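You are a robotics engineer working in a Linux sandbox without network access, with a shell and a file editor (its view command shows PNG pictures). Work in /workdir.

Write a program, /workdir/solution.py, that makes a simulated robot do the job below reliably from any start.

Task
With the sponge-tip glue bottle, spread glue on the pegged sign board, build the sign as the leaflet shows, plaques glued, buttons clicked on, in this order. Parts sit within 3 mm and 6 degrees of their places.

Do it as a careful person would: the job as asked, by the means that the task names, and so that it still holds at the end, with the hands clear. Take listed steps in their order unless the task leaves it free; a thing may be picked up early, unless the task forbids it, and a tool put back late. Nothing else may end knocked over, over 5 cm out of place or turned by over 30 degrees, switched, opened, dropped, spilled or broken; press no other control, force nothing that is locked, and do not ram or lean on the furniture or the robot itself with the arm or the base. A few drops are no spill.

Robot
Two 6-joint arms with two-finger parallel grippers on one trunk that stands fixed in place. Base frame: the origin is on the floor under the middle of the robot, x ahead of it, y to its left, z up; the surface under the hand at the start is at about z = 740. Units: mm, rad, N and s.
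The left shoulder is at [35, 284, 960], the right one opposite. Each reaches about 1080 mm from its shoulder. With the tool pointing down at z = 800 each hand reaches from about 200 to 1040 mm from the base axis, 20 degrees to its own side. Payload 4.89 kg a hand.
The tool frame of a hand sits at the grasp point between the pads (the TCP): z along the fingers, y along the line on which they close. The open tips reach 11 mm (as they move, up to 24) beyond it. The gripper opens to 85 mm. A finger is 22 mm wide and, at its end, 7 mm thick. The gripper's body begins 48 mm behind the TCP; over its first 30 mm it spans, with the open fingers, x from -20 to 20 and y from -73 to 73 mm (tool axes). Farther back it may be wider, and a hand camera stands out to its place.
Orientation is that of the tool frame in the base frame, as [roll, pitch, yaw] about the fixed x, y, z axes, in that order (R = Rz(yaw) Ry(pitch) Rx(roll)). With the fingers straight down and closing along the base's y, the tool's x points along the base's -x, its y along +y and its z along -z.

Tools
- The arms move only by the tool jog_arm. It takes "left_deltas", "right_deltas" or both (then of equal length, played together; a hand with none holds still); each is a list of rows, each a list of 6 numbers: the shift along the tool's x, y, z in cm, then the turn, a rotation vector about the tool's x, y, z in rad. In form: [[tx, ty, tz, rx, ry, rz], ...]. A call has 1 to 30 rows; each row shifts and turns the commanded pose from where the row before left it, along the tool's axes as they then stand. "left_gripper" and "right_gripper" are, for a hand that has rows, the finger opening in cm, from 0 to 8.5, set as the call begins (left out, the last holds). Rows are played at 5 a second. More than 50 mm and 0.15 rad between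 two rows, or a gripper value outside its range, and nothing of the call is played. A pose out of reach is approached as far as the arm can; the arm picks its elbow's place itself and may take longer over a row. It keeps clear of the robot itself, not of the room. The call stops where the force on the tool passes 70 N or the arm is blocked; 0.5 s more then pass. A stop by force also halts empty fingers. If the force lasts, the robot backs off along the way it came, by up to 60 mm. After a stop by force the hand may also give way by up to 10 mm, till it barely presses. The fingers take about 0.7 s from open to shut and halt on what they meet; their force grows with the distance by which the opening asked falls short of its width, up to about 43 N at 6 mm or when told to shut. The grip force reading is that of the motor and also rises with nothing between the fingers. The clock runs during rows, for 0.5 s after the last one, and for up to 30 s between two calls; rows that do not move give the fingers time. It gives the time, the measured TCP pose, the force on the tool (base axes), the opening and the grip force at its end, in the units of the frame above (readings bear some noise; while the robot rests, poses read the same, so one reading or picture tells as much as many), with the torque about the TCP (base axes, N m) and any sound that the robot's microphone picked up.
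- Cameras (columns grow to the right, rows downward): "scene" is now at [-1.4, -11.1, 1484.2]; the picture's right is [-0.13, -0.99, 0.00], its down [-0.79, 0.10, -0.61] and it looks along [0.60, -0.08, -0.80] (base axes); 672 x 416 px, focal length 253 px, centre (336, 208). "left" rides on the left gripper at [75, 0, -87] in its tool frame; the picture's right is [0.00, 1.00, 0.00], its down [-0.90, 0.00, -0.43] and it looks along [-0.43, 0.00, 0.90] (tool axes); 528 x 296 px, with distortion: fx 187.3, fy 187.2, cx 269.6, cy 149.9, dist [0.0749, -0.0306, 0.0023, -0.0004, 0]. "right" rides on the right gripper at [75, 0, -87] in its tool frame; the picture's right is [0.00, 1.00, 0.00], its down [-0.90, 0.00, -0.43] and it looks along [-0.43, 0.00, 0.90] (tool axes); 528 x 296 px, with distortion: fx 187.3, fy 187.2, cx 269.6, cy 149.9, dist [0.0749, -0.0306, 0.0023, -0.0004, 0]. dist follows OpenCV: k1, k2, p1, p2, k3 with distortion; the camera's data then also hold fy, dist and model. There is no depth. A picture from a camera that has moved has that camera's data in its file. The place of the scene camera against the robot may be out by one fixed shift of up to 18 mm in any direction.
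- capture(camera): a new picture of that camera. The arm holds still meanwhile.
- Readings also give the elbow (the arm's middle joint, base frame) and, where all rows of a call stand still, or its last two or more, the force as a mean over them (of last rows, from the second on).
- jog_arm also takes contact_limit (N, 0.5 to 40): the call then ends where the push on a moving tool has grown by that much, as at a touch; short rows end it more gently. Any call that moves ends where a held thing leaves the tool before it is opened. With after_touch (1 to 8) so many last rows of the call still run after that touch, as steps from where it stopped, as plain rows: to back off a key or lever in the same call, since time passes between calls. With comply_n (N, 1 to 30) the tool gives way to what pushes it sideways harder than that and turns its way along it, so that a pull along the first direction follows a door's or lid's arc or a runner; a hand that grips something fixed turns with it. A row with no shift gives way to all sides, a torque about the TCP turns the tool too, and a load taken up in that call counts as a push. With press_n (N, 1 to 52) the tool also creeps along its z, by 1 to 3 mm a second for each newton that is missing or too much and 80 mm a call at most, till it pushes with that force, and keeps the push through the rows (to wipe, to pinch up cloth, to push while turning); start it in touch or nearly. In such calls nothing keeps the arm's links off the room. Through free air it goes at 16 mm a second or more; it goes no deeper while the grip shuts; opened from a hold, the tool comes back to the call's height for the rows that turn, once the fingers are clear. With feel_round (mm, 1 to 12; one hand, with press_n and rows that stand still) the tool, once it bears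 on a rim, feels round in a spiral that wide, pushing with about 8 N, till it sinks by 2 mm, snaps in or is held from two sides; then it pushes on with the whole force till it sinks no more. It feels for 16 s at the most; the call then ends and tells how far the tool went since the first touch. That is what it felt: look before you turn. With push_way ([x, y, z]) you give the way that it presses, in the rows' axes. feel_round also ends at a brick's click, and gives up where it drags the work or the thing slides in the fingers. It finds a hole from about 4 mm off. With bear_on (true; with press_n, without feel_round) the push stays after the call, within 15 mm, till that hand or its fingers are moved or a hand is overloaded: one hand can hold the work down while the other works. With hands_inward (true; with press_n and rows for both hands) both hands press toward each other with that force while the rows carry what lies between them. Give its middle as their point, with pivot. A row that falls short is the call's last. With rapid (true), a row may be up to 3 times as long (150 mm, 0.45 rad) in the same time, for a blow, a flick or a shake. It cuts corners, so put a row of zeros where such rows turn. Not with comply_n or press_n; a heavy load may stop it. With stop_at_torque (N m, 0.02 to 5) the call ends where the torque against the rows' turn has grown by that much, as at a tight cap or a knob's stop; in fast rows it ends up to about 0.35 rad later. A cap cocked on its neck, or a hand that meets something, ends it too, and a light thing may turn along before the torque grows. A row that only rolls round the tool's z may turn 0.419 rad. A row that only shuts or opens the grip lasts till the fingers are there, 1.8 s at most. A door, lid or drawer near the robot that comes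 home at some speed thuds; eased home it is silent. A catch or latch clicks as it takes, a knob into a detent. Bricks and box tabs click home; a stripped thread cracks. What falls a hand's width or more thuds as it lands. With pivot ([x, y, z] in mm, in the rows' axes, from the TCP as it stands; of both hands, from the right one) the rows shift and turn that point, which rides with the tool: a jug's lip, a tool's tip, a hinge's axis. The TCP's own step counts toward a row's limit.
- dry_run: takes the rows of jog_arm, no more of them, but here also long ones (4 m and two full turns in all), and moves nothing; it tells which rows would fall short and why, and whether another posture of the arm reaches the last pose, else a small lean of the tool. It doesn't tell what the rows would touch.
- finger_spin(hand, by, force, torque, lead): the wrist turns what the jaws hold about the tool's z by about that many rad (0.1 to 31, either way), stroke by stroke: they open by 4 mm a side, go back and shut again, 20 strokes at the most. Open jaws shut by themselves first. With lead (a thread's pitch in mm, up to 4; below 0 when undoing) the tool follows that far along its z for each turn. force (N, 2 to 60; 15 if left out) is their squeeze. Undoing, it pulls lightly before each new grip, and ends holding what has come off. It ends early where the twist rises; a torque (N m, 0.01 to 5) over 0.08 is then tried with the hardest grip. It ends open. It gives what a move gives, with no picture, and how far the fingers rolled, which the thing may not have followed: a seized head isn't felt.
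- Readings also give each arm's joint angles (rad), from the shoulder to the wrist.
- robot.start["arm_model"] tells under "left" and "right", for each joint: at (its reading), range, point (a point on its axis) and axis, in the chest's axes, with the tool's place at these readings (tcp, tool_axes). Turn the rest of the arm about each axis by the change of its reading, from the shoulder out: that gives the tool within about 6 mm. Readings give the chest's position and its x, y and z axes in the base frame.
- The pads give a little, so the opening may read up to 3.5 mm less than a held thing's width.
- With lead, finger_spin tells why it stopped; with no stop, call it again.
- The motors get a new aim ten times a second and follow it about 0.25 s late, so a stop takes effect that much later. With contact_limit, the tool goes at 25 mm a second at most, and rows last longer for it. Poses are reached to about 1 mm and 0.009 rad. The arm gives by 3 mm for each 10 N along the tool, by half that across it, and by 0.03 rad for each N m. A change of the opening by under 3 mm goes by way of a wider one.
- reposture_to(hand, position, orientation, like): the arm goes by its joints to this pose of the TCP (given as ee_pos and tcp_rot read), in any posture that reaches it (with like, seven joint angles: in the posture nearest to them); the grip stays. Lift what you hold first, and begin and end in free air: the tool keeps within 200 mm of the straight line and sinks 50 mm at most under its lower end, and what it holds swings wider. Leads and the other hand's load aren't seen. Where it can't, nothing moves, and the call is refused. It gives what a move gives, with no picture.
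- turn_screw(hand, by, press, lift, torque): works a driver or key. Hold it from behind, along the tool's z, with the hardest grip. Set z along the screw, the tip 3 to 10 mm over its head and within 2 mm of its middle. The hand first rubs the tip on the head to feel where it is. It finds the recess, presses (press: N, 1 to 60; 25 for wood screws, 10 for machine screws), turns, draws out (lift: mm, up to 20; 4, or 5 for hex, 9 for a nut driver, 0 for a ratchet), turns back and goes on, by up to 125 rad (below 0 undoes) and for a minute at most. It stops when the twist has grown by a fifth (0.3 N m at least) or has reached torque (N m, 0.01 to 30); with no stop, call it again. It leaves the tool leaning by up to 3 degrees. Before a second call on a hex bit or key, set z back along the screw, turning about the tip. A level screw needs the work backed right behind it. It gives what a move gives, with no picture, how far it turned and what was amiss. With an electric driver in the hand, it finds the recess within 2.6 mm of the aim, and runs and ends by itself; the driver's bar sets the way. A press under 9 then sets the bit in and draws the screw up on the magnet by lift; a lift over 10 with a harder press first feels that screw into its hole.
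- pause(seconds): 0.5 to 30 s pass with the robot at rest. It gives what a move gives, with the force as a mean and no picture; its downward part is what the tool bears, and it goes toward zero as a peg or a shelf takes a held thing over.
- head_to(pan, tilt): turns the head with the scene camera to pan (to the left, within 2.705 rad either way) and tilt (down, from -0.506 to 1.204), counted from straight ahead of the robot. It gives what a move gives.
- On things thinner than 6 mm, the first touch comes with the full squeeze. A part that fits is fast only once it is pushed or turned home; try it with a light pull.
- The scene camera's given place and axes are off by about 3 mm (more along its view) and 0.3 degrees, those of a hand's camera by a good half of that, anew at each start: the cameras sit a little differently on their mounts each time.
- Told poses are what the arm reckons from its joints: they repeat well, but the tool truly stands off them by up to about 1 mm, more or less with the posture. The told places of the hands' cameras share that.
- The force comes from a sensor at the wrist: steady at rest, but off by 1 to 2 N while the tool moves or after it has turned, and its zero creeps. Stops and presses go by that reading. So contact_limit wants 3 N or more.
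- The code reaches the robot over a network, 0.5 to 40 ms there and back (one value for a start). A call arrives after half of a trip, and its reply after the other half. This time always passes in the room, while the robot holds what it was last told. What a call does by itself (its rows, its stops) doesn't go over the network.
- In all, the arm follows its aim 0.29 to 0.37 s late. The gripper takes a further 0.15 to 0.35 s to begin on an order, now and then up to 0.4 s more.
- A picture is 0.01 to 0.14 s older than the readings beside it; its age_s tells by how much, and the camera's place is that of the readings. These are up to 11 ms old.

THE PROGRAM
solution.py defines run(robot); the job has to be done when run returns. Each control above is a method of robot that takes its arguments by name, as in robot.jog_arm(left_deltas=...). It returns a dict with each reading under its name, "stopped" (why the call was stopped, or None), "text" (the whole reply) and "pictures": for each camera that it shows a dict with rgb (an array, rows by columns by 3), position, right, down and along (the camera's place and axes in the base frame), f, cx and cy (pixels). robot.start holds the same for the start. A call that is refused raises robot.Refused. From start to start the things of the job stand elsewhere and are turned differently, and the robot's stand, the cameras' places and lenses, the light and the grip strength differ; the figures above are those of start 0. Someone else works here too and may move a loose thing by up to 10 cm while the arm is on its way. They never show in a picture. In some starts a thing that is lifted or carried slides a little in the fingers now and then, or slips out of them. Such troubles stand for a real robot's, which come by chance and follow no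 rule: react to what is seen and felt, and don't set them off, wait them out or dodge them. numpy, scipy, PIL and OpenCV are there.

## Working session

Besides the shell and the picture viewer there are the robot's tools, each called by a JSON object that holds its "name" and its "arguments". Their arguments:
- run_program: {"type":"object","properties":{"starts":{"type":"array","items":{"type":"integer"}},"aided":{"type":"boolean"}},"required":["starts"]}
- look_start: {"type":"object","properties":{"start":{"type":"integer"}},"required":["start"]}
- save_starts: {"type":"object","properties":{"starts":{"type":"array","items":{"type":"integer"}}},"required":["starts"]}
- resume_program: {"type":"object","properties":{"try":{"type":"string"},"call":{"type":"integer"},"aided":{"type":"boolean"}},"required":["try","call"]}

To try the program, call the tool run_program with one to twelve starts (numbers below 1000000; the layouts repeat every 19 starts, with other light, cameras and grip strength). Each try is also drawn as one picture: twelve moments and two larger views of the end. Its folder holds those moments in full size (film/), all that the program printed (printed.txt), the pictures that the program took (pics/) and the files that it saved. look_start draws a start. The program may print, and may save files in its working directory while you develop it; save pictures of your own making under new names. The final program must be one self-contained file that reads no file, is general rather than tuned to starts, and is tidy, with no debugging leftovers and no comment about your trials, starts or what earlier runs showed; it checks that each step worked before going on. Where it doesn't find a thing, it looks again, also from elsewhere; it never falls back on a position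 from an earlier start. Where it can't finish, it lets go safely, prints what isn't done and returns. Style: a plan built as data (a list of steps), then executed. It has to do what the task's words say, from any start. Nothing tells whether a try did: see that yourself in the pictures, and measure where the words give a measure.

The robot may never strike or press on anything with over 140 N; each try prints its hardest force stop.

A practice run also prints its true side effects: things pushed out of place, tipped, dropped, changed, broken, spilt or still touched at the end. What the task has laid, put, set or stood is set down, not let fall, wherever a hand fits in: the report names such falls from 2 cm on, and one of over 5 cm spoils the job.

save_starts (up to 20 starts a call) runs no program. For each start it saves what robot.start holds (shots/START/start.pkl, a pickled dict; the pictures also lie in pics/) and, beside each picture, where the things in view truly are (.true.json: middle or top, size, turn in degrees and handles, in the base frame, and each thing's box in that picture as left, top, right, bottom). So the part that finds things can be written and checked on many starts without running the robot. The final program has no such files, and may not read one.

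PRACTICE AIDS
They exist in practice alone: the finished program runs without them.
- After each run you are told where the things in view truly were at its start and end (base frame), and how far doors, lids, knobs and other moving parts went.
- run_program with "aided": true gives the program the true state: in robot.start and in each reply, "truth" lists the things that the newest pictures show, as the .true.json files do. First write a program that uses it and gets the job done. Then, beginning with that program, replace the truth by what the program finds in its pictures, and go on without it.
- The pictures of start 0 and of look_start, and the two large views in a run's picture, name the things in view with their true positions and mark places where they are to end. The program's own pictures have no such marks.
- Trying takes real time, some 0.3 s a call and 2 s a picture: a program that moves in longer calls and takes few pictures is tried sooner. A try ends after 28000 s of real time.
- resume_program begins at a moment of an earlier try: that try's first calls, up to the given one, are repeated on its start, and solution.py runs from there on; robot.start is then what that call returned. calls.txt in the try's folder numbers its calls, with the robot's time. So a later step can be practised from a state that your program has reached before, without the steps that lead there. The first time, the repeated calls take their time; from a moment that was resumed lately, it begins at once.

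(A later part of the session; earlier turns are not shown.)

View /workdir/v/all0.png

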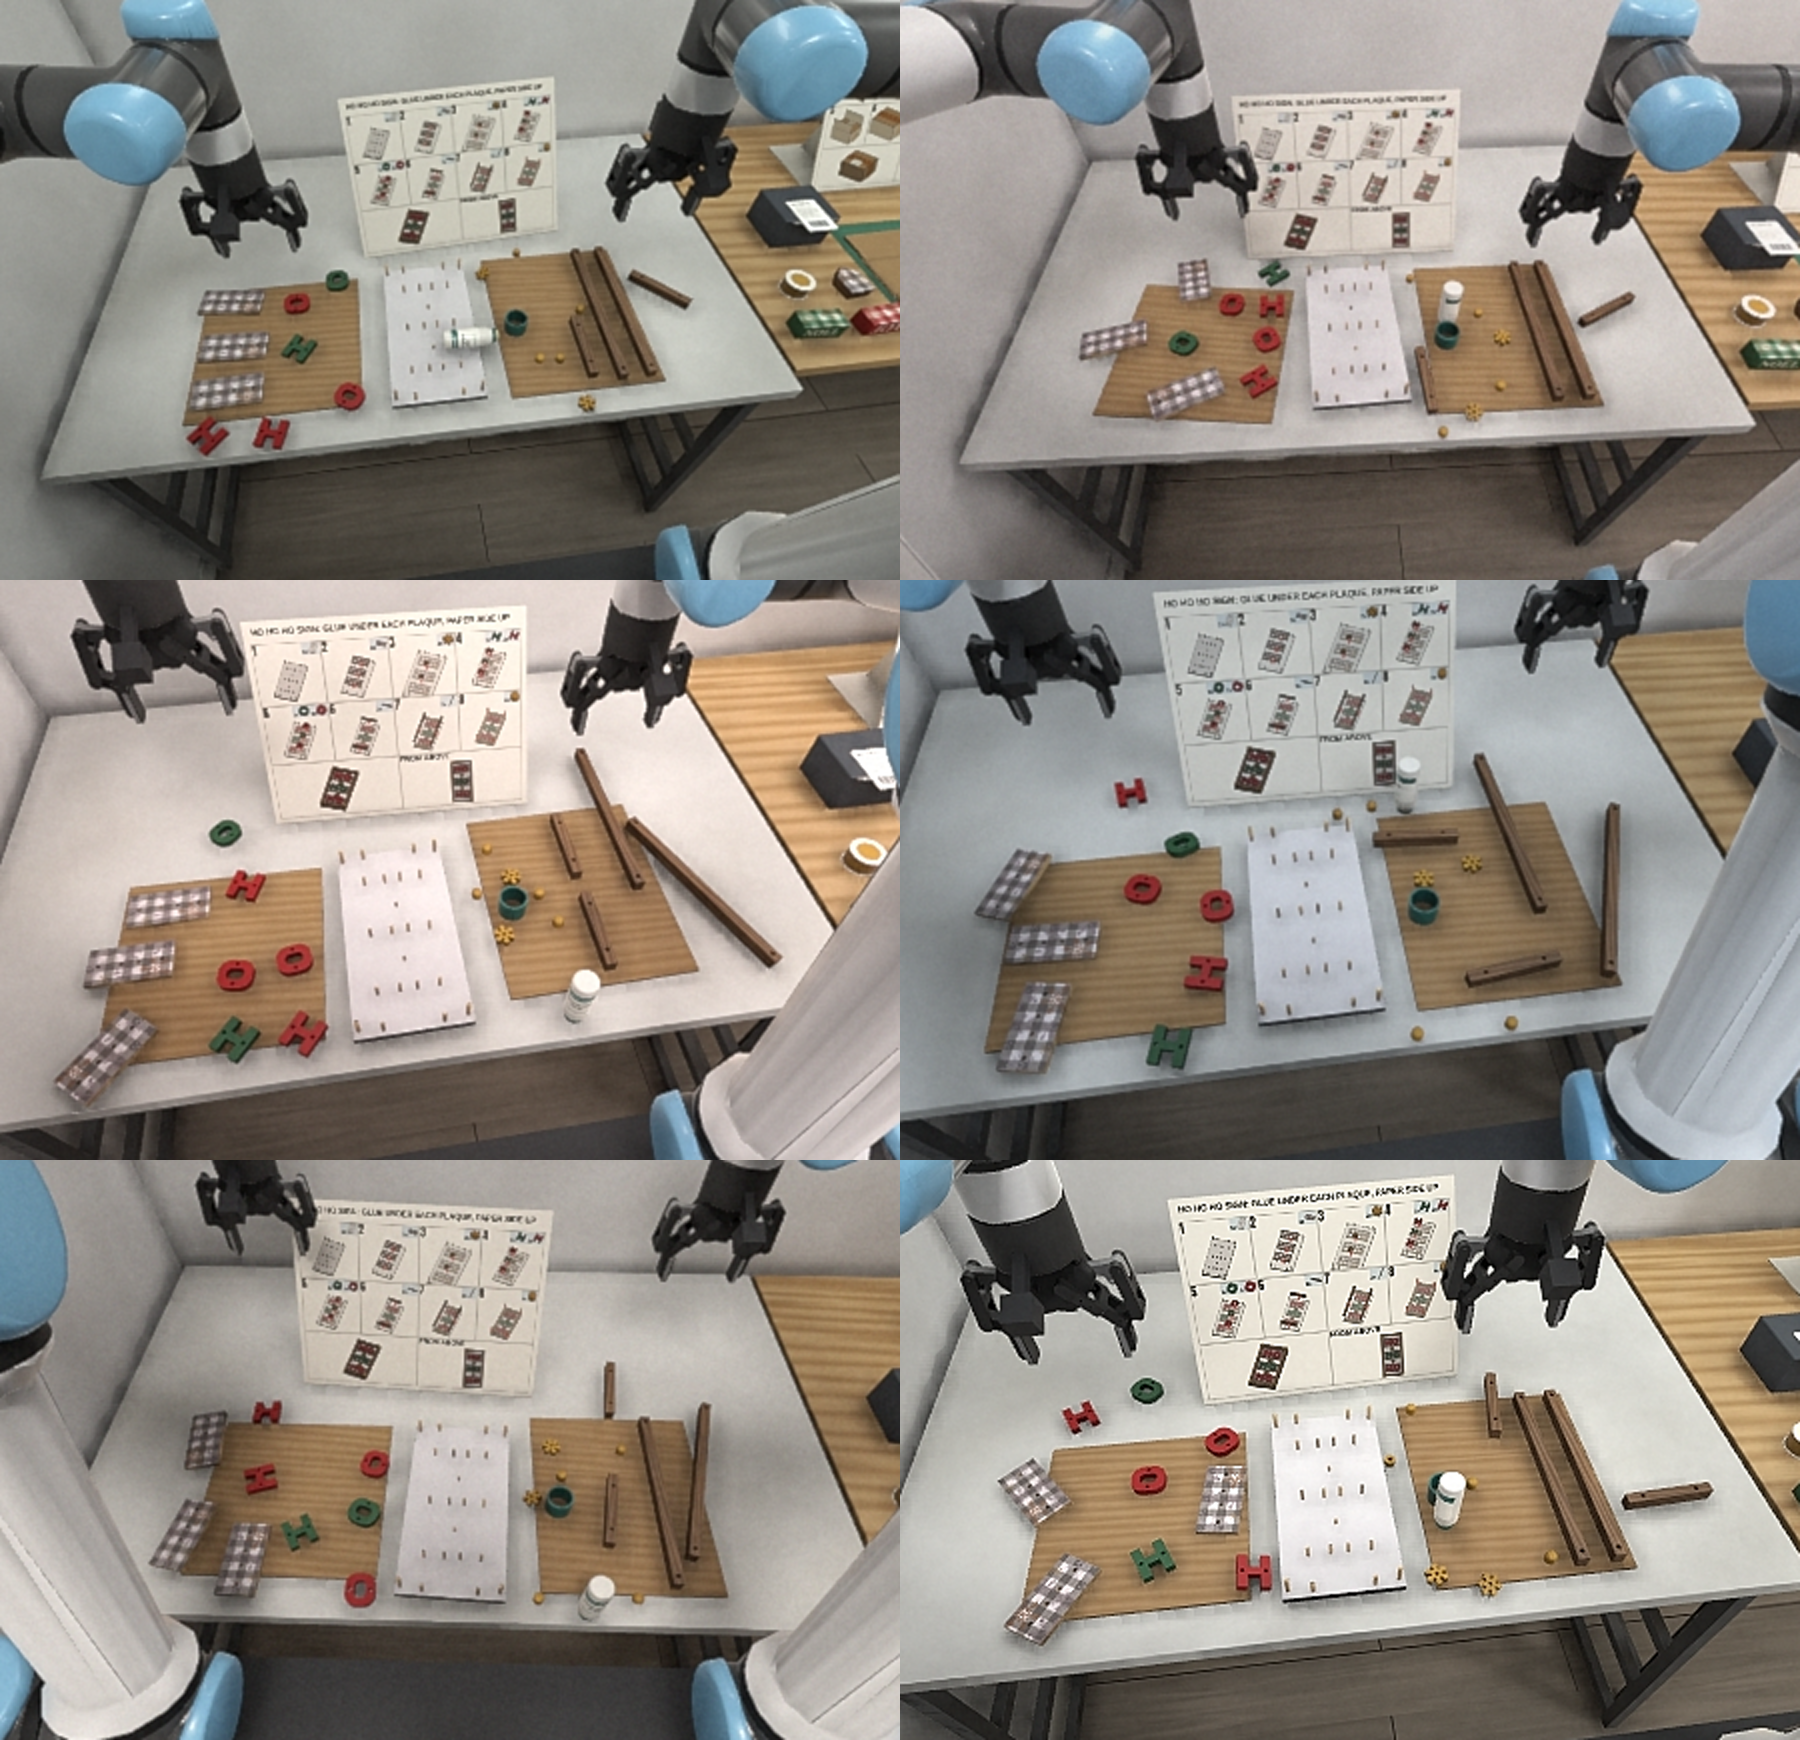

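View /workdir/v/all6.png

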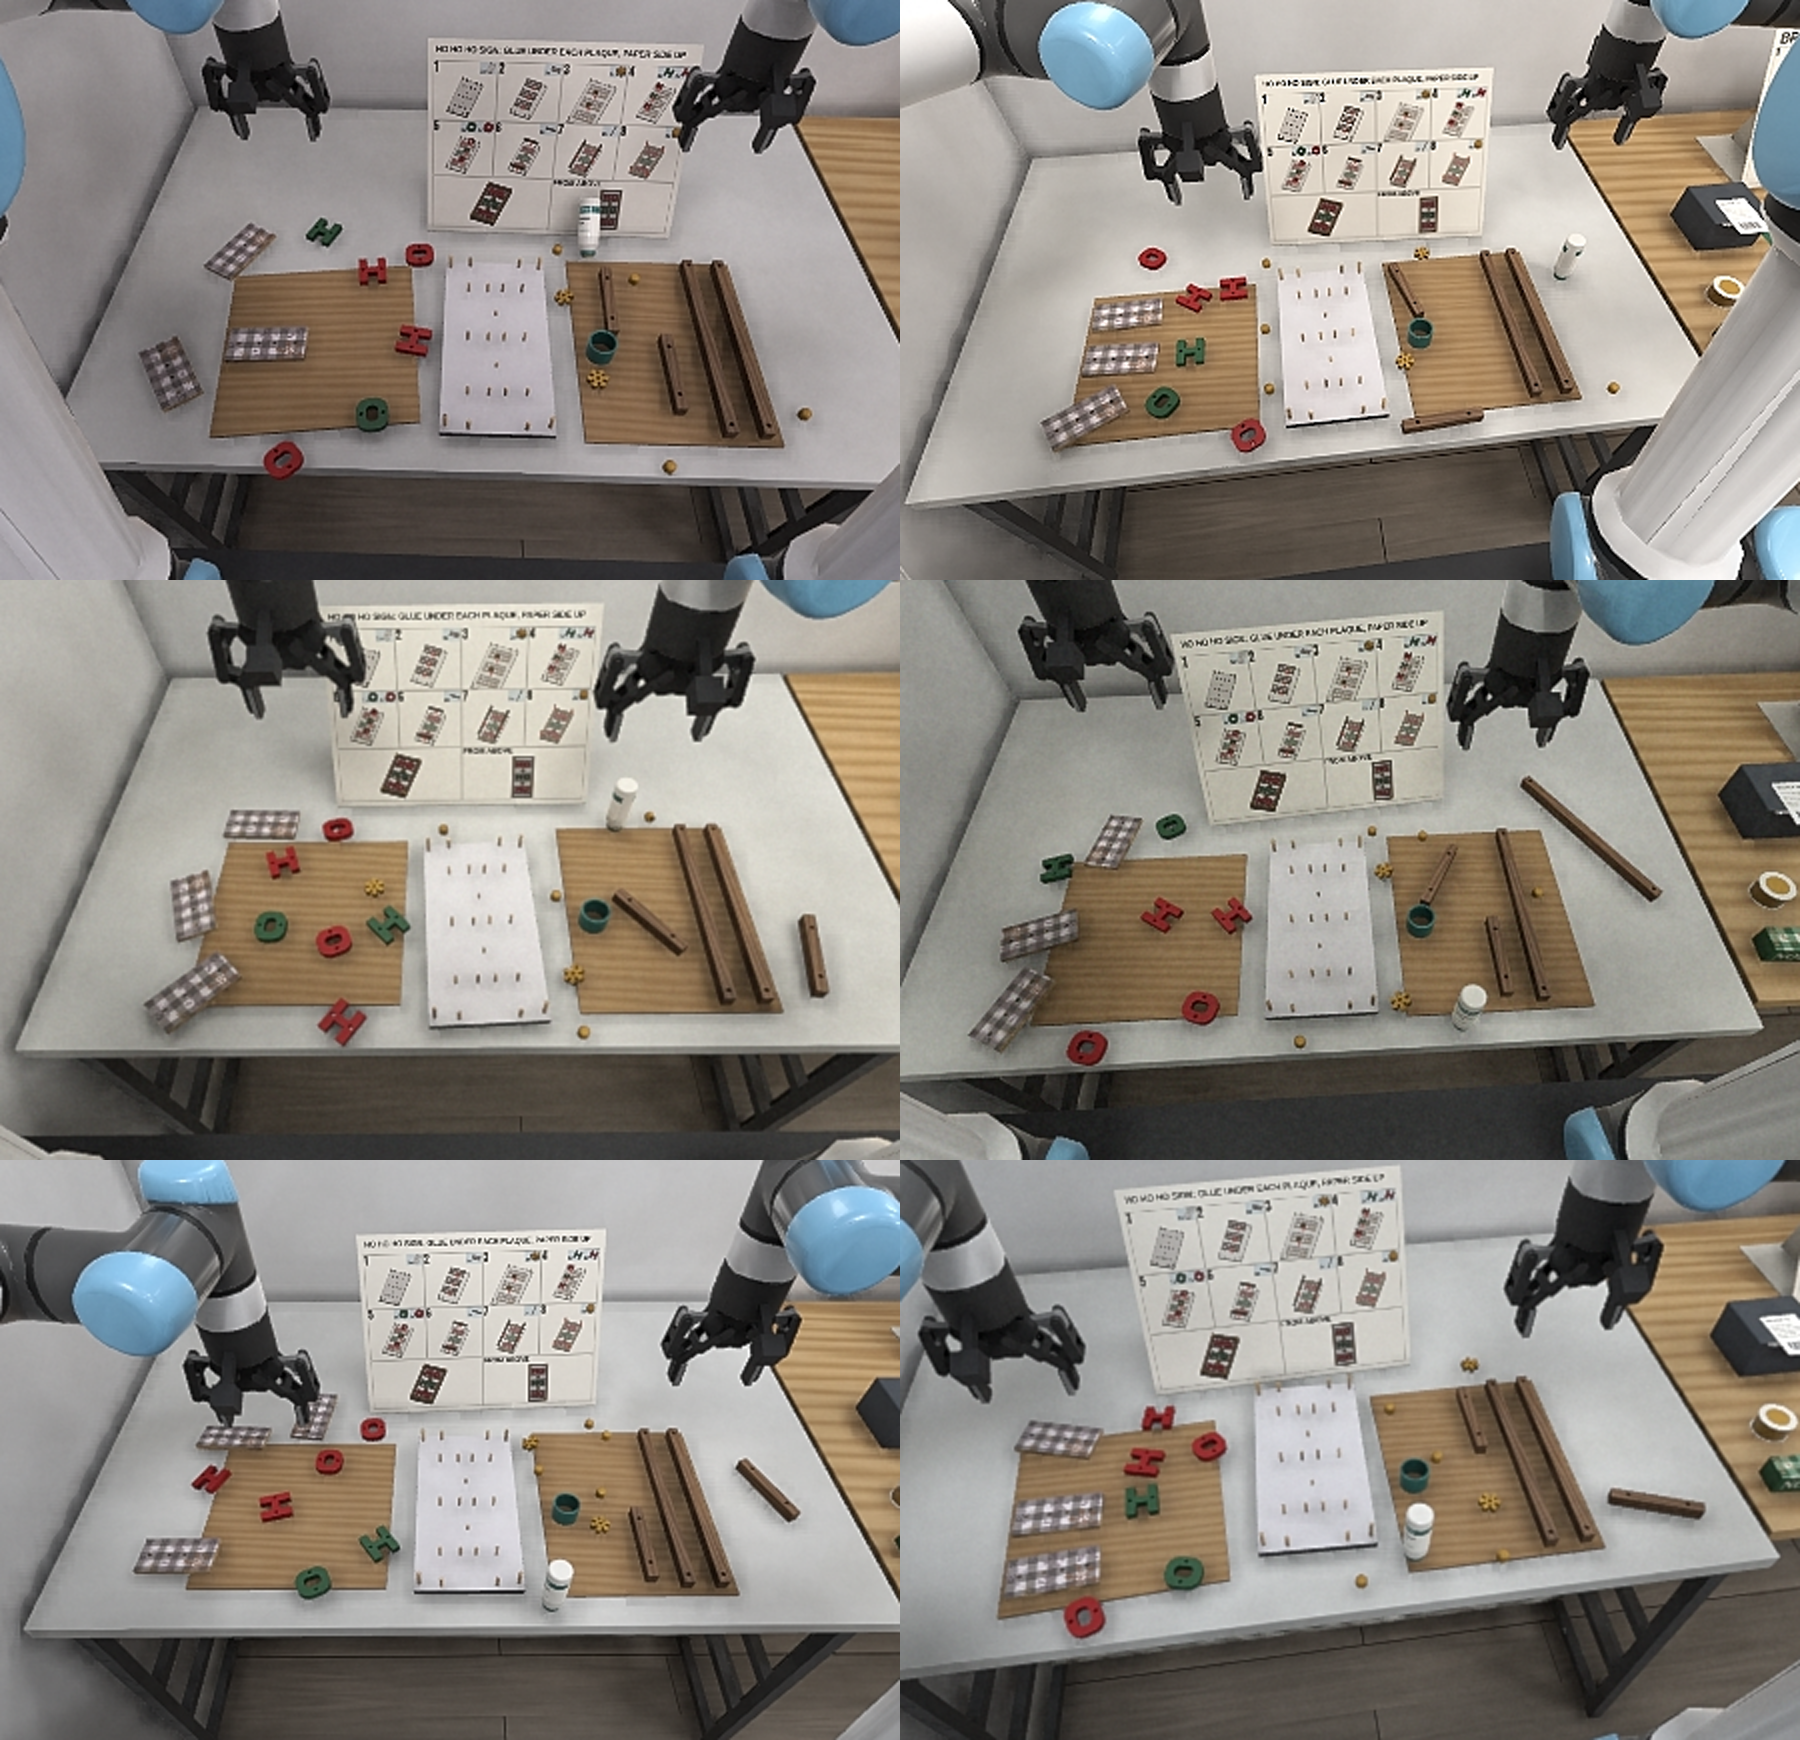

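View /workdir/v/all12.png

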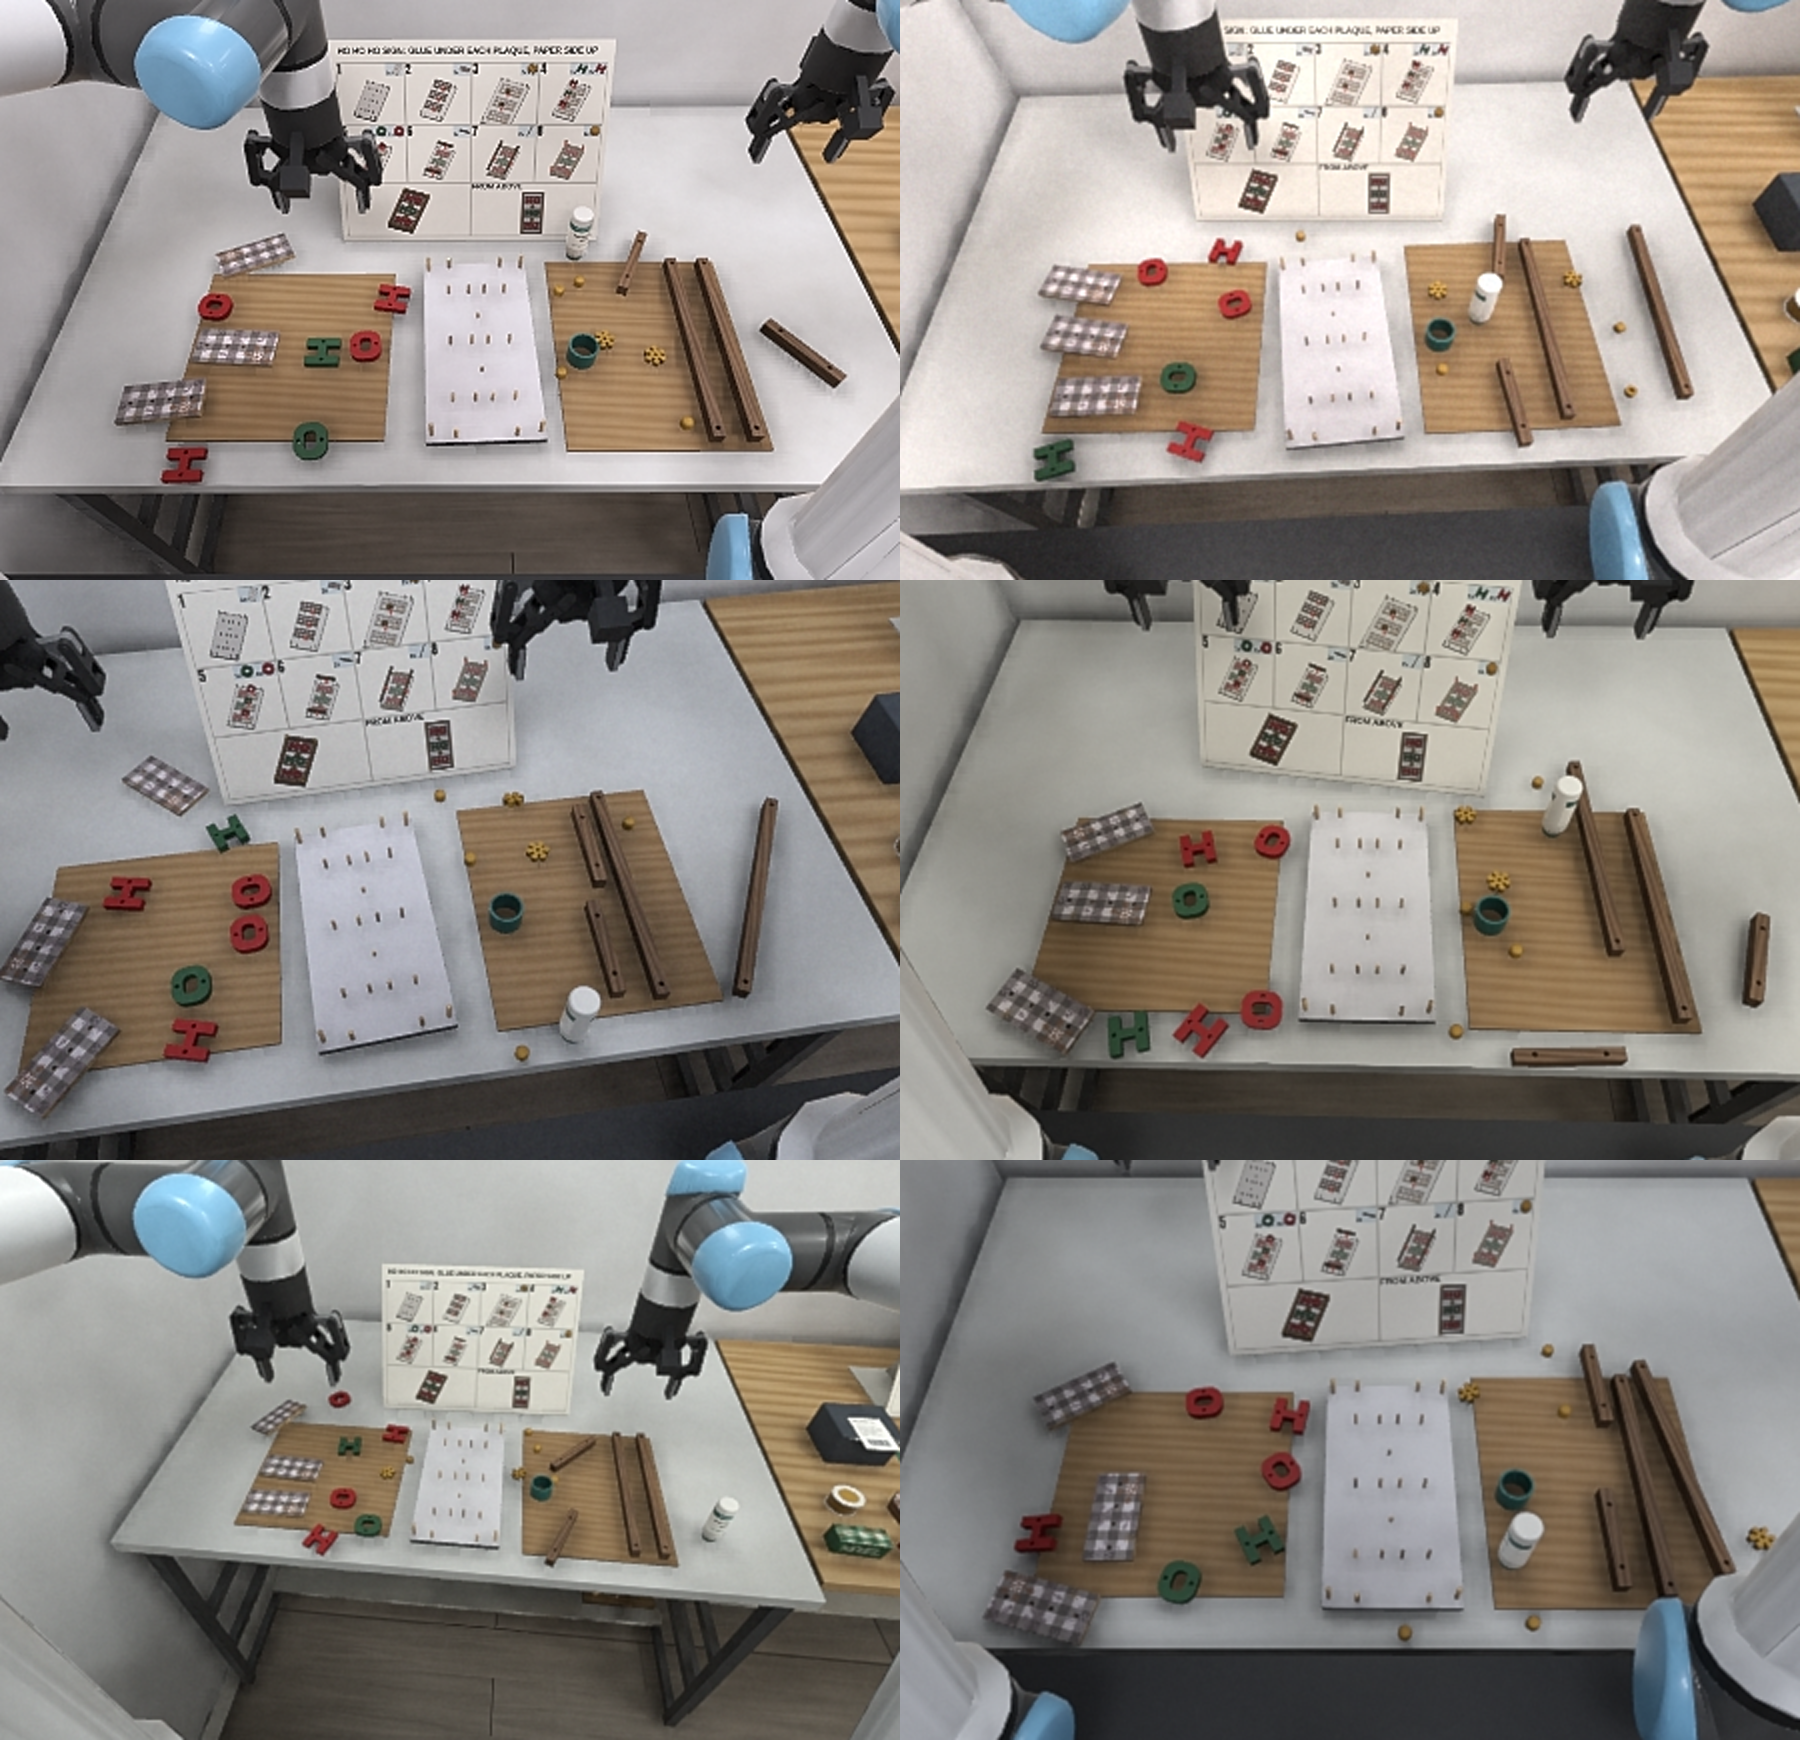

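```bash
cd /workdir && python3 -c "
import json,pickle
for i in range(19):
    d=pickle.load(open(f'shots/{i}/start.pkl','rb'))
    print('==',i,d['left_ee_pos'],d['right_ee_pos'],d['head pan, tilt'],d['chest position'],[(k,v['f'],v['rgb'].shape) for k,v in d['pictures'].items()])
    T=json.load(open(f'shots/{i}/pics/000_scene.true.json'))['things']
    for t in T: print('  ',t['name'],t['centre'],t['size'],t['yaw'],t['tilt'],t['foot_top_z'],{k:v for k,v in t.items() if k not in ('name','centre','size','yaw','tilt','foot_top_z','box')} or '')
" | sed 's/\.0//g' > v/truth.txt; head -120 v/truth.txt; python3 -c "
import cv2,scipy,numpy;print(cv2.__version__,scipy.__version__,numpy.__version__)"
```

```text
== 0 [562.8, 190.8, 1007.2] [512.2, -337, 1055.3] [-0.129, 0.92] [-0.1, -0.2, 960.1] [('scene', 253.4, (416, 672, 3)), ('right', 187.3, (296, 528, 3)), ('left', 187.3, (296, 528, 3))]
   sponge-tip glue bottle [547, -107, 770] [33, 33, 98] 0 90 [751, 789] 
   pegged sign board [591, -40, 761] [160, 310, 42] -90 0 [740, 782] 
   gingham plaque [703, 331, 750] [116, 58, 8] -97 0 [746, 754] 
   drilled red h letter [421, 332, 749] [44, 48, 12] 46 6 [740, 758] 
   drilled red o letter [682, 207, 752] [44, 48, 12] -1 0 [746, 758] 
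   gingham plaque [594, 313, 750] [116, 58, 8] -92 0 [746, 754] 
   drilled green h letter [574, 197, 752] [44, 48, 12] 59 0 [746, 758] 
   drilled green o letter [733, 131, 752] [44, 48, 12] 88 0 [746, 758] 
   gingham plaque [500, 312, 750] [116, 58, 8] -88 0 [746, 754] 
   drilled red h letter [415, 234, 746] [44, 48, 12] -103 0 [740, 752] 
   drilled red o letter [464, 109, 752] [44, 48, 12] -34 0 [746, 758] 
   long frame rail [596, -355, 756] [16, 310, 20] -90 0 [746, 766] 
   short frame rail [514, -305, 756] [126, 16, 20] 0 0 [746, 766] 
   gold snowflake [406, -282, 745] [29, 28, 10] -86 0 [740, 750] 
   long frame rail [596, -405, 756] [16, 310, 20] -90 0 [746, 766] 
   short frame rail [633, -494, 750] [126, 16, 20] -137 0 [740, 760] 
== 1 [602.3, 165.5, 1029] [566.1, -330.7, 986.6] [-045, 0.902] [-0.1, -0.1, 960] [('scene', 262.9, (416, 672, 3)), ('right', 187.3, (296, 528, 3)), ('left', 187.3, (296, 528, 3))]
   sponge-tip glue bottle [613, -201, 795] [33, 33, 98] 12 0 [746, 844] 
   pegged sign board [606, -33, 761] [160, 310, 42] -88 0 [740, 782] 
   gingham plaque [749, 270, 749] [116, 58, 8] 13 5 [740, 758] 
   drilled red h letter [503, 130, 752] [44, 48, 12] 34 0 [746, 758] 
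   drilled red o letter [678, 190, 752] [44, 48, 12] -100 0 [746, 758] 
   gingham plaque [609, 393, 749] [116, 58, 8] -79 4 [740, 758] 
   drilled green h letter [761, 116, 746] [44, 48, 12] 38 0 [740, 752] 
   drilled green o letter [591, 267, 752] [44, 48, 12] 151 0 [746, 758] 
   gingham plaque [488, 247, 750] [116, 58, 8] 113 0 [746, 754] 
   drilled red h letter [670, 115, 752] [44, 48, 12] -90 0 [746, 758] 
   drilled red o letter [591, 121, 752] [44, 48, 12] -63 0 [746, 758] 
   long frame rail [596, -355, 756] [16, 310, 20] -90 0 [746, 766] 
   short frame rail [629, -502, 750] [126, 16, 20] -63 0 [740, 760] 
   gold snowflake [573, -294, 751] [29, 28, 10] 173 0 [746, 756] 
   long frame rail [596, -405, 756] [16, 310, 20] -90 0 [746, 766] 
   short frame rail [494, -148, 750] [126, 16, 20] -177 0 [740, 760] 
== 2 [575.5, 168.4, 1083.1] [587.8, -327.6, 999] [-0.161, 0.956] [-0, 0.1, 959.8] [('scene', 305.6, (416, 672, 3)), ('right', 187.3, (296, 528, 3)), ('left', 187.3, (296, 528, 3))]
   sponge-tip glue bottle [317, -243, 789] [33, 33, 98] -127 0 [740, 838] 
   pegged sign board [478, -30, 761] [160, 310, 42] -89 0 [740, 782] 
   gingham plaque [576, 302, 750] [116, 58, 8] -89 0 [746, 754] 
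   drilled red h letter [342, 111, 752] [44, 48, 12] 54 0 [746, 758] 
   drilled red o letter [442, 200, 752] [44, 48, 12] 170 0 [746, 758] 
   gingham plaque [485, 345, 750] [116, 58, 8] -90 0 [746, 754] 
   drilled green h letter [347, 198, 752] [44, 48, 12] 53 0 [746, 758] 
   drilled green o letter [719, 230, 746] [44, 48, 12] -131 0 [740, 752] 
   gingham plaque [351, 356, 750] [116, 58, 8] 140 0 [746, 754] 
   drilled red h letter [598, 192, 752] [44, 48, 12] 70 0 [746, 758] 
   drilled red o letter [455, 121, 752] [44, 48, 12] -172 0 [746, 758] 
   long frame rail [659, -392, 756] [16, 310, 20] -89 0 [746, 766] 
   short frame rail [437, -309, 756] [126, 16, 20] 1 0 [746, 766] 
   gold snowflake [451, -176, 751] [29, 28, 10] -115 0 [746, 756] 
   long frame rail [491, -483, 753] [16, 310, 20] -67 3 [740, 767] 
   short frame rail [601, -307, 756] [126, 16, 20] 1 0 [746, 766] 
== 3 [639.5, 215.3, 1001.8] [662.3, -392.5, 998.2] [-0.134, 0.969] [-0, 0, 960] [('scene', 323.6, (416, 672, 3)), ('right', 187.3, (296, 528, 3)), ('left', 187.3, (296, 528, 3))]
   sponge-tip glue bottle [675, -207, 789] [33, 33, 98] 156 0 [740, 838] 
   pegged sign board [491, -40, 761] [160, 310, 42] -90 0 [740, 782] 
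   gingham plaque [600, 370, 750] [116, 58, 8] -22 7 [740, 760] 
   drilled red h letter [416, 102, 752] [44, 48, 12] -14 0 [746, 758] 
   drilled red o letter [564, 189, 752] [44, 48, 12] 158 0 [746, 758] 
   gingham plaque [491, 303, 750] [116, 58, 8] -93 0 [746, 754] 
   drilled green h letter [322, 147, 749] [44, 48, 12] -104 7 [740, 758] 
   drilled green o letter [641, 135, 751] [44, 48, 12] -149 12 [739, 763] 
   gingham plaque [370, 310, 750] [116, 58, 8] -10 0 [746, 754] 
   drilled red h letter [766, 218, 746] [44, 48, 12] 100 0 [740, 752] 
   drilled red o letter [521, 86, 752] [44, 48, 12] 95 0 [746, 758] 
   long frame rail [607, -350, 756] [16, 310, 20] 92 0 [746, 766] 
   short frame rail [367, -292, 756] [126, 16, 20] -83 0 [746, 766] 
   gold snowflake [548, -282, 751] [29, 28, 10] -179 0 [746, 756] 
   long frame rail [486, -469, 754] [16, 310, 20] -112 3 [740, 768] 
   short frame rail [604, -209, 756] [126, 16, 20] -94 0 [746, 766] 
== 4 [676.2, 285.7, 1025.9] [632.4, -304.7, 1025.3] [021, 109] [-0, 0.1, 960.1] [('scene', 272.4, (416, 672, 3)), ('right', 187.3, (296, 528, 3)), ('left', 187.3, (296, 528, 3))]
   sponge-tip glue bottle [253, -174, 789] [33, 33, 98] -99 0 [740, 838] 
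   pegged sign board [422, 15, 761] [160, 310, 42] -93 0 [740, 782] 
   gingham plaque [545, 447, 747] [116, 58, 8] -172 5 [740, 755] 
   drilled red h letter [463, 334, 752] [44, 48, 12] -161 0 [746, 758] 
   drilled red o letter [497, 151, 752] [44, 48, 12] 74 0 [746, 758] 
   gingham plaque [360, 430, 749] [116, 58, 8] -12 7 [740, 758] 
   drilled green h letter [367, 253, 752] [44, 48, 12] 119 0 [746, 758] 
   drilled green o letter [404, 159, 752] [44, 48, 12] 155 0 [746, 758] 
   gingham plaque [321, 329, 750] [116, 58, 8] -1 0 [746, 754] 
   drilled red h letter [607, 354, 749] [44, 48, 12] 96 7 [740, 759] 
   drilled red o letter [276, 150, 749] [44, 48, 12] -89 8 [740, 759] 
   long frame rail [446, -305, 756] [16, 310, 20] -90 0 [746, 766] 
   short frame rail [417, -226, 756] [126, 16, 20] 171 0 [746, 766] 
   gold snowflake [541, -142, 751] [29, 28, 10] -43 0 [746, 756] 
   long frame rail [486, -377, 756] [16, 310, 20] -106 0 [746, 766] 
   short frame rail [677, -258, 750] [126, 16, 20] 172 0 [740, 760] 
== 5 [521.6, 205.6, 1064.2] [512.8, -226.4, 1066.2] [-0.124, 0.929] [0.1, 0.2, 959.9] [('scene', 320.3, (416, 672, 3)), ('right', 187.3, (296, 528, 3)), ('left', 187.3, (296, 528, 3))]
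   sponge-tip glue bottle [479, -189, 795] [33, 33, 98] 123 0 [746, 844] 
   pegged sign board [541, -40, 761] [160, 310, 42] -90 0 [740, 782] 
   gingham plaque [557, 115, 750] [116, 58, 8] -8 0 [746, 754] 
   drilled red h letter [431, 75, 751] [44, 48, 12] 90 13 [740, 762] 
   drilled red o letter [602, 220, 752] [44, 48, 12] -180 0 [746, 758] 
   gingham plaque [603, 382, 749] [116, 58, 8] -143 5 [740, 758] 
   drilled green h letter [465, 206, 752] [44, 48, 12] 115 0 [746, 758] 
   drilled green o letter [796, 237, 746] [44, 48, 12] 141 0 [740, 752] 
   gingham plaque [426, 328, 750] [116, 58, 8] 148 0 [746, 754] 
   drilled red h letter [748, 336, 746] [44, 48, 12] -65 0 [740, 752] 
   drilled red o letter [664, 115, 752] [44, 48, 12] 39 0 [746, 758] 
   long frame rail [546, -355, 756] [16, 310, 20] -90 0 [746, 766] 
   short frame rail [486, -514, 750] [126, 16, 20] 93 0 [740, 760] 
   gold snowflake [398, -161, 751] [29, 28, 10] 65 0 [746, 756] 
   long frame rail [546, -405, 756] [16, 310, 20] -90 0 [746, 766] 
   short frame rail [688, -310, 756] [126, 16, 20] -10 0 [746, 766] 
== 6 [648.6, 261, 1002.5] [621.9, -311.9, 1016] [028, 0.969] [0, 0, 960] [('scene', 293.7, (416, 672, 3)), ('right', 187.3, (296, 528, 3)), ('left', 187.3, (296, 528, 3))]
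   sponge-tip glue bottle [706, -198, 778] [33, 33, 98] -153 50 [730, 826] 
   pegged sign board [491, -40, 761] [160, 310, 42] -90 0 [740, 782] 
   gingham plaque [669, 392, 744] [116, 58, 8] -28 0 [740, 748] 
   drilled red h letter [487, 84, 752] [44, 48, 12] -10 0 [746, 758] 
   drilled red o letter [666, 86, 746] [44, 48, 12] -174 0 [740, 752] 
   gingham plaque [476, 304, 750] [116, 58, 8] -87 0 [746, 754] 
   drilled green h letter [716, 256, 746] [44, 48, 12] -114 0 [740, 752] 
   drilled green o letter [361, 134, 752] [44, 48, 12] -83 0 [746, 758] 
   gingham plaque [426, 439, 744] [116, 58, 8] 34 0 [740, 748] 
   drilled red h letter [623, 161, 752] [44, 48, 12] 98 0 [746, 758] 
   drilled red o letter [293, 246, 746] [44, 48, 12] 45 0 [740, 752] 
   long frame rail [496, -355, 756] [16, 310, 20] -90 0 [746, 766] 
   short frame rail [438, -294, 756] [126, 16, 20] 1 0 [746, 766] 
   gold snowflake [427, -186, 751] [29, 28, 10] 151 0 [746, 756] 
   long frame rail [496, -405, 756] [16, 310, 20] -90 0 [746, 766] 
   short frame rail [568, -218, 756] [126, 16, 20] 179 0 [746, 766] 
== 7 [606.6, 101.9, 1021.8] [650.8, -442.1, 1032.6] [-0.126, 0.941] [-0.1, -0.2, 960] [('scene', 267.1, (416, 672, 3)), ('right', 187.3, (296, 528, 3)), ('left', 187.3, (296, 528, 3))]
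4.12.0 1.16.1 2.3.5
```

{"name": "look_start", "arguments": {"start": 14}}

```text
t: 0.0
left_ee_pos: [568.9, 310.6, 1001.3]
left_tcp_rot: [3.141, 0.0, 3.142]
left_ft_force: [0.0, 0.0, 0.0]
left_ft_torque: [0.0, 0.0, 0.0]
left_width: 85.0
left_grasp_force: 0.0
left_joint angles: [-0.049, 0.087, 0.0, 1.85, 1.936, 1.571, -0.049]
left_elbow: [97.3, 415.0, 1382.8]
right_ee_pos: [522.9, -202.0, 1050.9]
right_tcp_rot: [3.141, 0.0, -3.142]
right_ft_force: [0.0, 0.0, 0.0]
right_ft_torque: [0.0, 0.0, 0.0]
right_width: 85.0
right_grasp_force: 0.1
right_joint angles: [0.176, 0.03, 0.0, 1.777, 1.806, 1.571, 0.175]
right_elbow: [71.1, -411.1, 1385.1]
chest position: [-0.1, -0.0, 960.0]
chest axes: [[1.0, 0.0, 0.0], [0.0, 1.0, 0.0], [0.0, 0.0, 1.0]]
head pan, tilt: [-0.136, 1.021]
pictures: runs/002_start14/pics/000_scene.png, runs/002_start14/pics/000_right.png, runs/002_start14/pics/000_left.png
```

```bash
cd /workdir && grep -E "==|bottle|board" v/truth.txt | cut -c1-110; python3 -c "
import json,glob
names=set()
for f in glob.glob('shots/*/pics/*.true.json'):
    d=json.load(open(f))
    for t in d['things']: names.add((t['name'],tuple(t.keys())))
    if set(d.keys())!={'time_s','things'}: print(d.keys())
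print(names)"
```

```text
== 0 [562.8, 190.8, 1007.2] [512.2, -337, 1055.3] [-0.129, 0.92] [-0.1, -0.2, 960.1] [('scene', 253.4, (416, 6
   sponge-tip glue bottle [547, -107, 770] [33, 33, 98] 0 90 [751, 789] 
   pegged sign board [591, -40, 761] [160, 310, 42] -90 0 [740, 782] 
== 1 [602.3, 165.5, 1029] [566.1, -330.7, 986.6] [-045, 0.902] [-0.1, -0.1, 960] [('scene', 262.9, (416, 672, 
   sponge-tip glue bottle [613, -201, 795] [33, 33, 98] 12 0 [746, 844] 
   pegged sign board [606, -33, 761] [160, 310, 42] -88 0 [740, 782] 
== 2 [575.5, 168.4, 1083.1] [587.8, -327.6, 999] [-0.161, 0.956] [-0, 0.1, 959.8] [('scene', 305.6, (416, 672,
   sponge-tip glue bottle [317, -243, 789] [33, 33, 98] -127 0 [740, 838] 
   pegged sign board [478, -30, 761] [160, 310, 42] -89 0 [740, 782] 
== 3 [639.5, 215.3, 1001.8] [662.3, -392.5, 998.2] [-0.134, 0.969] [-0, 0, 960] [('scene', 323.6, (416, 672, 3
   sponge-tip glue bottle [675, -207, 789] [33, 33, 98] 156 0 [740, 838] 
   pegged sign board [491, -40, 761] [160, 310, 42] -90 0 [740, 782] 
== 4 [676.2, 285.7, 1025.9] [632.4, -304.7, 1025.3] [021, 109] [-0, 0.1, 960.1] [('scene', 272.4, (416, 672, 3
   sponge-tip glue bottle [253, -174, 789] [33, 33, 98] -99 0 [740, 838] 
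   pegged sign board [422, 15, 761] [160, 310, 42] -93 0 [740, 782] 
== 5 [521.6, 205.6, 1064.2] [512.8, -226.4, 1066.2] [-0.124, 0.929] [0.1, 0.2, 959.9] [('scene', 320.3, (416, 
   sponge-tip glue bottle [479, -189, 795] [33, 33, 98] 123 0 [746, 844] 
   pegged sign board [541, -40, 761] [160, 310, 42] -90 0 [740, 782] 
== 6 [648.6, 261, 1002.5] [621.9, -311.9, 1016] [028, 0.969] [0, 0, 960] [('scene', 293.7, (416, 672, 3)), ('r
   sponge-tip glue bottle [706, -198, 778] [33, 33, 98] -153 50 [730, 826] 
   pegged sign board [491, -40, 761] [160, 310, 42] -90 0 [740, 782] 
== 7 [606.6, 101.9, 1021.8] [650.8, -442.1, 1032.6] [-0.126, 0.941] [-0.1, -0.2, 960] [('scene', 267.1, (416, 
   sponge-tip glue bottle [639, -488, 789] [33, 33, 98] 56 0 [740, 838] 
   pegged sign board [541, -40, 761] [160, 310, 42] -90 0 [740, 782] 
== 8 [534.6, 168.6, 1078] [519.2, -213, 1056] [-005, 0.972] [-0, 0, 960] [('scene', 303.3, (416, 672, 3)), ('r
   sponge-tip glue bottle [659, -254, 795] [33, 33, 98] 101 0 [746, 844] 
   pegged sign board [469, -32, 761] [160, 310, 42] -87 0 [740, 782] 
== 9 [563, 225.1, 1070.4] [512.1, -228.1, 1034.5] [-054, 114] [0, 0.2, 959.9] [('scene', 274.6, (416, 672, 3))
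   sponge-tip glue bottle [266, -185, 789] [33, 33, 98] -146 0 [740, 838] 
   pegged sign board [441, 10, 761] [160, 310, 42] -90 0 [740, 782] 
== 10 [552.5, 218.4, 982.5] [596.6, -344.7, 1010] [-009, 0.89] [0.1, -0, 960] [('scene', 293.4, (416, 672, 3))
   sponge-tip glue bottle [418, -156, 789] [33, 33, 98] 161 0 [740, 838] 
   pegged sign board [591, -40, 761] [160, 310, 42] -90 0 [740, 782] 
== 11 [582.5, 256, 986.7] [536.7, -329.4, 1046.9] [-0.141, 0.922] [-0.2, 0.1, 960] [('scene', 328.9, (416, 672
   sponge-tip glue bottle [453, -171, 795] [33, 33, 98] -178 0 [746, 844] 
   pegged sign board [634, -52, 761] [160, 310, 42] -92 0 [740, 782] 
== 12 [542.1, 142.7, 982.1] [620.7, -438.6, 991.8] [002, 0.953] [0.1, 0.1, 960] [('scene', 306.1, (416, 672, 3
   sponge-tip glue bottle [675, -208, 789] [33, 33, 98] -64 0 [740, 838] 
   pegged sign board [496, -50, 761] [160, 310, 42] -88 0 [740, 782] 
== 13 [542.2, 142.8, 1028.3] [597.2, -353.5, 1008.4] [-045, 13] [0, 0.1, 960.1] [('scene', 283.5, (416, 672, 3
   sponge-tip glue bottle [459, -208, 795] [33, 33, 98] 104 0 [746, 844] 
   pegged sign board [425, 8, 761] [160, 310, 42] -87 0 [740, 782] 
== 14 [568.9, 310.6, 1001.3] [522.9, -202, 1050.9] [-0.136, 121] [-0.1, -0, 960] [('scene', 336.3, (416, 672, 
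   sponge-tip glue bottle [266, -193, 789] [33, 33, 98] 80 0 [740, 838] 
   pegged sign board [441, 24, 761] [160, 310, 42] -86 0 [740, 782] 
== 15 [633.9, 212.1, 1028.5] [599.5, -216.1, 1049.6] [024, 128] [-0.1, -0.1, 960.1] [('scene', 333.3, (416, 67
   sponge-tip glue bottle [571, -242, 795] [33, 33, 98] 53 0 [746, 844] 
   pegged sign board [441, 10, 761] [160, 310, 42] -90 0 [740, 782] 
== 16 [570.4, 276.7, 1066.2] [655.8, -206.6, 1016.1] [099, 0.841] [0, -0, 960] [('scene', 256.9, (416, 672, 3)
   sponge-tip glue bottle [600, -395, 789] [33, 33, 98] -76 0 [740, 838] 
   pegged sign board [691, 60, 761] [160, 310, 42] -90 0 [740, 782] 
== 17 [630.5, 195.9, 1023.3] [670.9, -428.2, 1046.4] [007, 179] [-0.1, 0, 959.9] [('scene', 335.5, (416, 672, 
   sponge-tip glue bottle [288, -182, 795] [33, 33, 98] 140 0 [746, 844] 
   pegged sign board [385, -45, 761] [160, 310, 42] -90 0 [740, 782] 
== 18 [600.7, 161.5, 1049.7] [622.7, -377.4, 1068.9] [-0.127, 0.983] [-0.2, -0, 960.1] [('scene', 326.2, (416,
   sponge-tip glue bottle [340, -235, 795] [33, 33, 98] -144 0 [746, 844] 
   pegged sign board [491, -40, 761] [160, 310, 42] -90 0 [740, 782] 
{('gingham plaque', ('name', 'centre', 'size', 'yaw', 'tilt', 'foot_top_z')), ('drilled green h letter', ('name', 'centre', 'size', 'yaw', 'tilt', 'foot_top_z', 'box')), ('long frame rail', ('name', 'centre', 'size', 'yaw', 'tilt', 'foot_top_z')), ('drilled red h letter', ('name', 'centre', 'size', 'yaw', 'tilt', 'foot_top_z')), ('drilled red o letter', ('name', 'centre', 'size', 'yaw', 'tilt', 'foot_top_z', 'box')), ('gold snowflake', ('name', 'centre', 'size', 'yaw', 'tilt', 'foot_top_z', 'box')), ('drilled green o letter', ('name', 'centre', 'size', 'yaw', 'tilt', 'foot_top_z')), ('sponge-tip glue bottle', ('name', 'centre', 'size',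 'yaw', 'tilt', 'foot_top_z')), ('gingham plaque', ('name', 'centre', 'size', 'yaw', 'tilt', 'foot_top_z', 'box')), ('long frame rail', ('name', 'centre', 'size', 'yaw', 'tilt', 'foot_top_z', 'box')), ('short frame rail', ('name', 'centre', 'size', 'yaw', 'tilt', 'foot_top_z')), ('drilled red h letter', ('name', 'centre', 'size', 'yaw', 'tilt', 'foot_top_z', 'box')), ('drilled green h letter', ('name', 'centre', 'size', 'yaw', 'tilt', 'foot_top_z')), ('drilled green o letter', ('name', 'centre', 'size', 'yaw', 'tilt', 'foot_top_z', 'box')), ('pegged sign board', ('name', 'centre', 'size', 'yaw', 'tilt', 'foot_top_z', 'box')), ('drilled red o letter', ('name', 'centre', 'size', 'yaw', 'tilt', 'foot_top_z')), ('gold snowflake', ('name', 'centre', 'size', 'yaw', 'tilt', 'foot_top_z')), ('sponge-tip glue bottle', ('name', 'centre', 'size', 'yaw', 'tilt', 'foot_top_z', 'box')), ('short frame rail', ('name', 'centre', 'size', 'yaw', 'tilt', 'foot_top_z', 'box'))}
```

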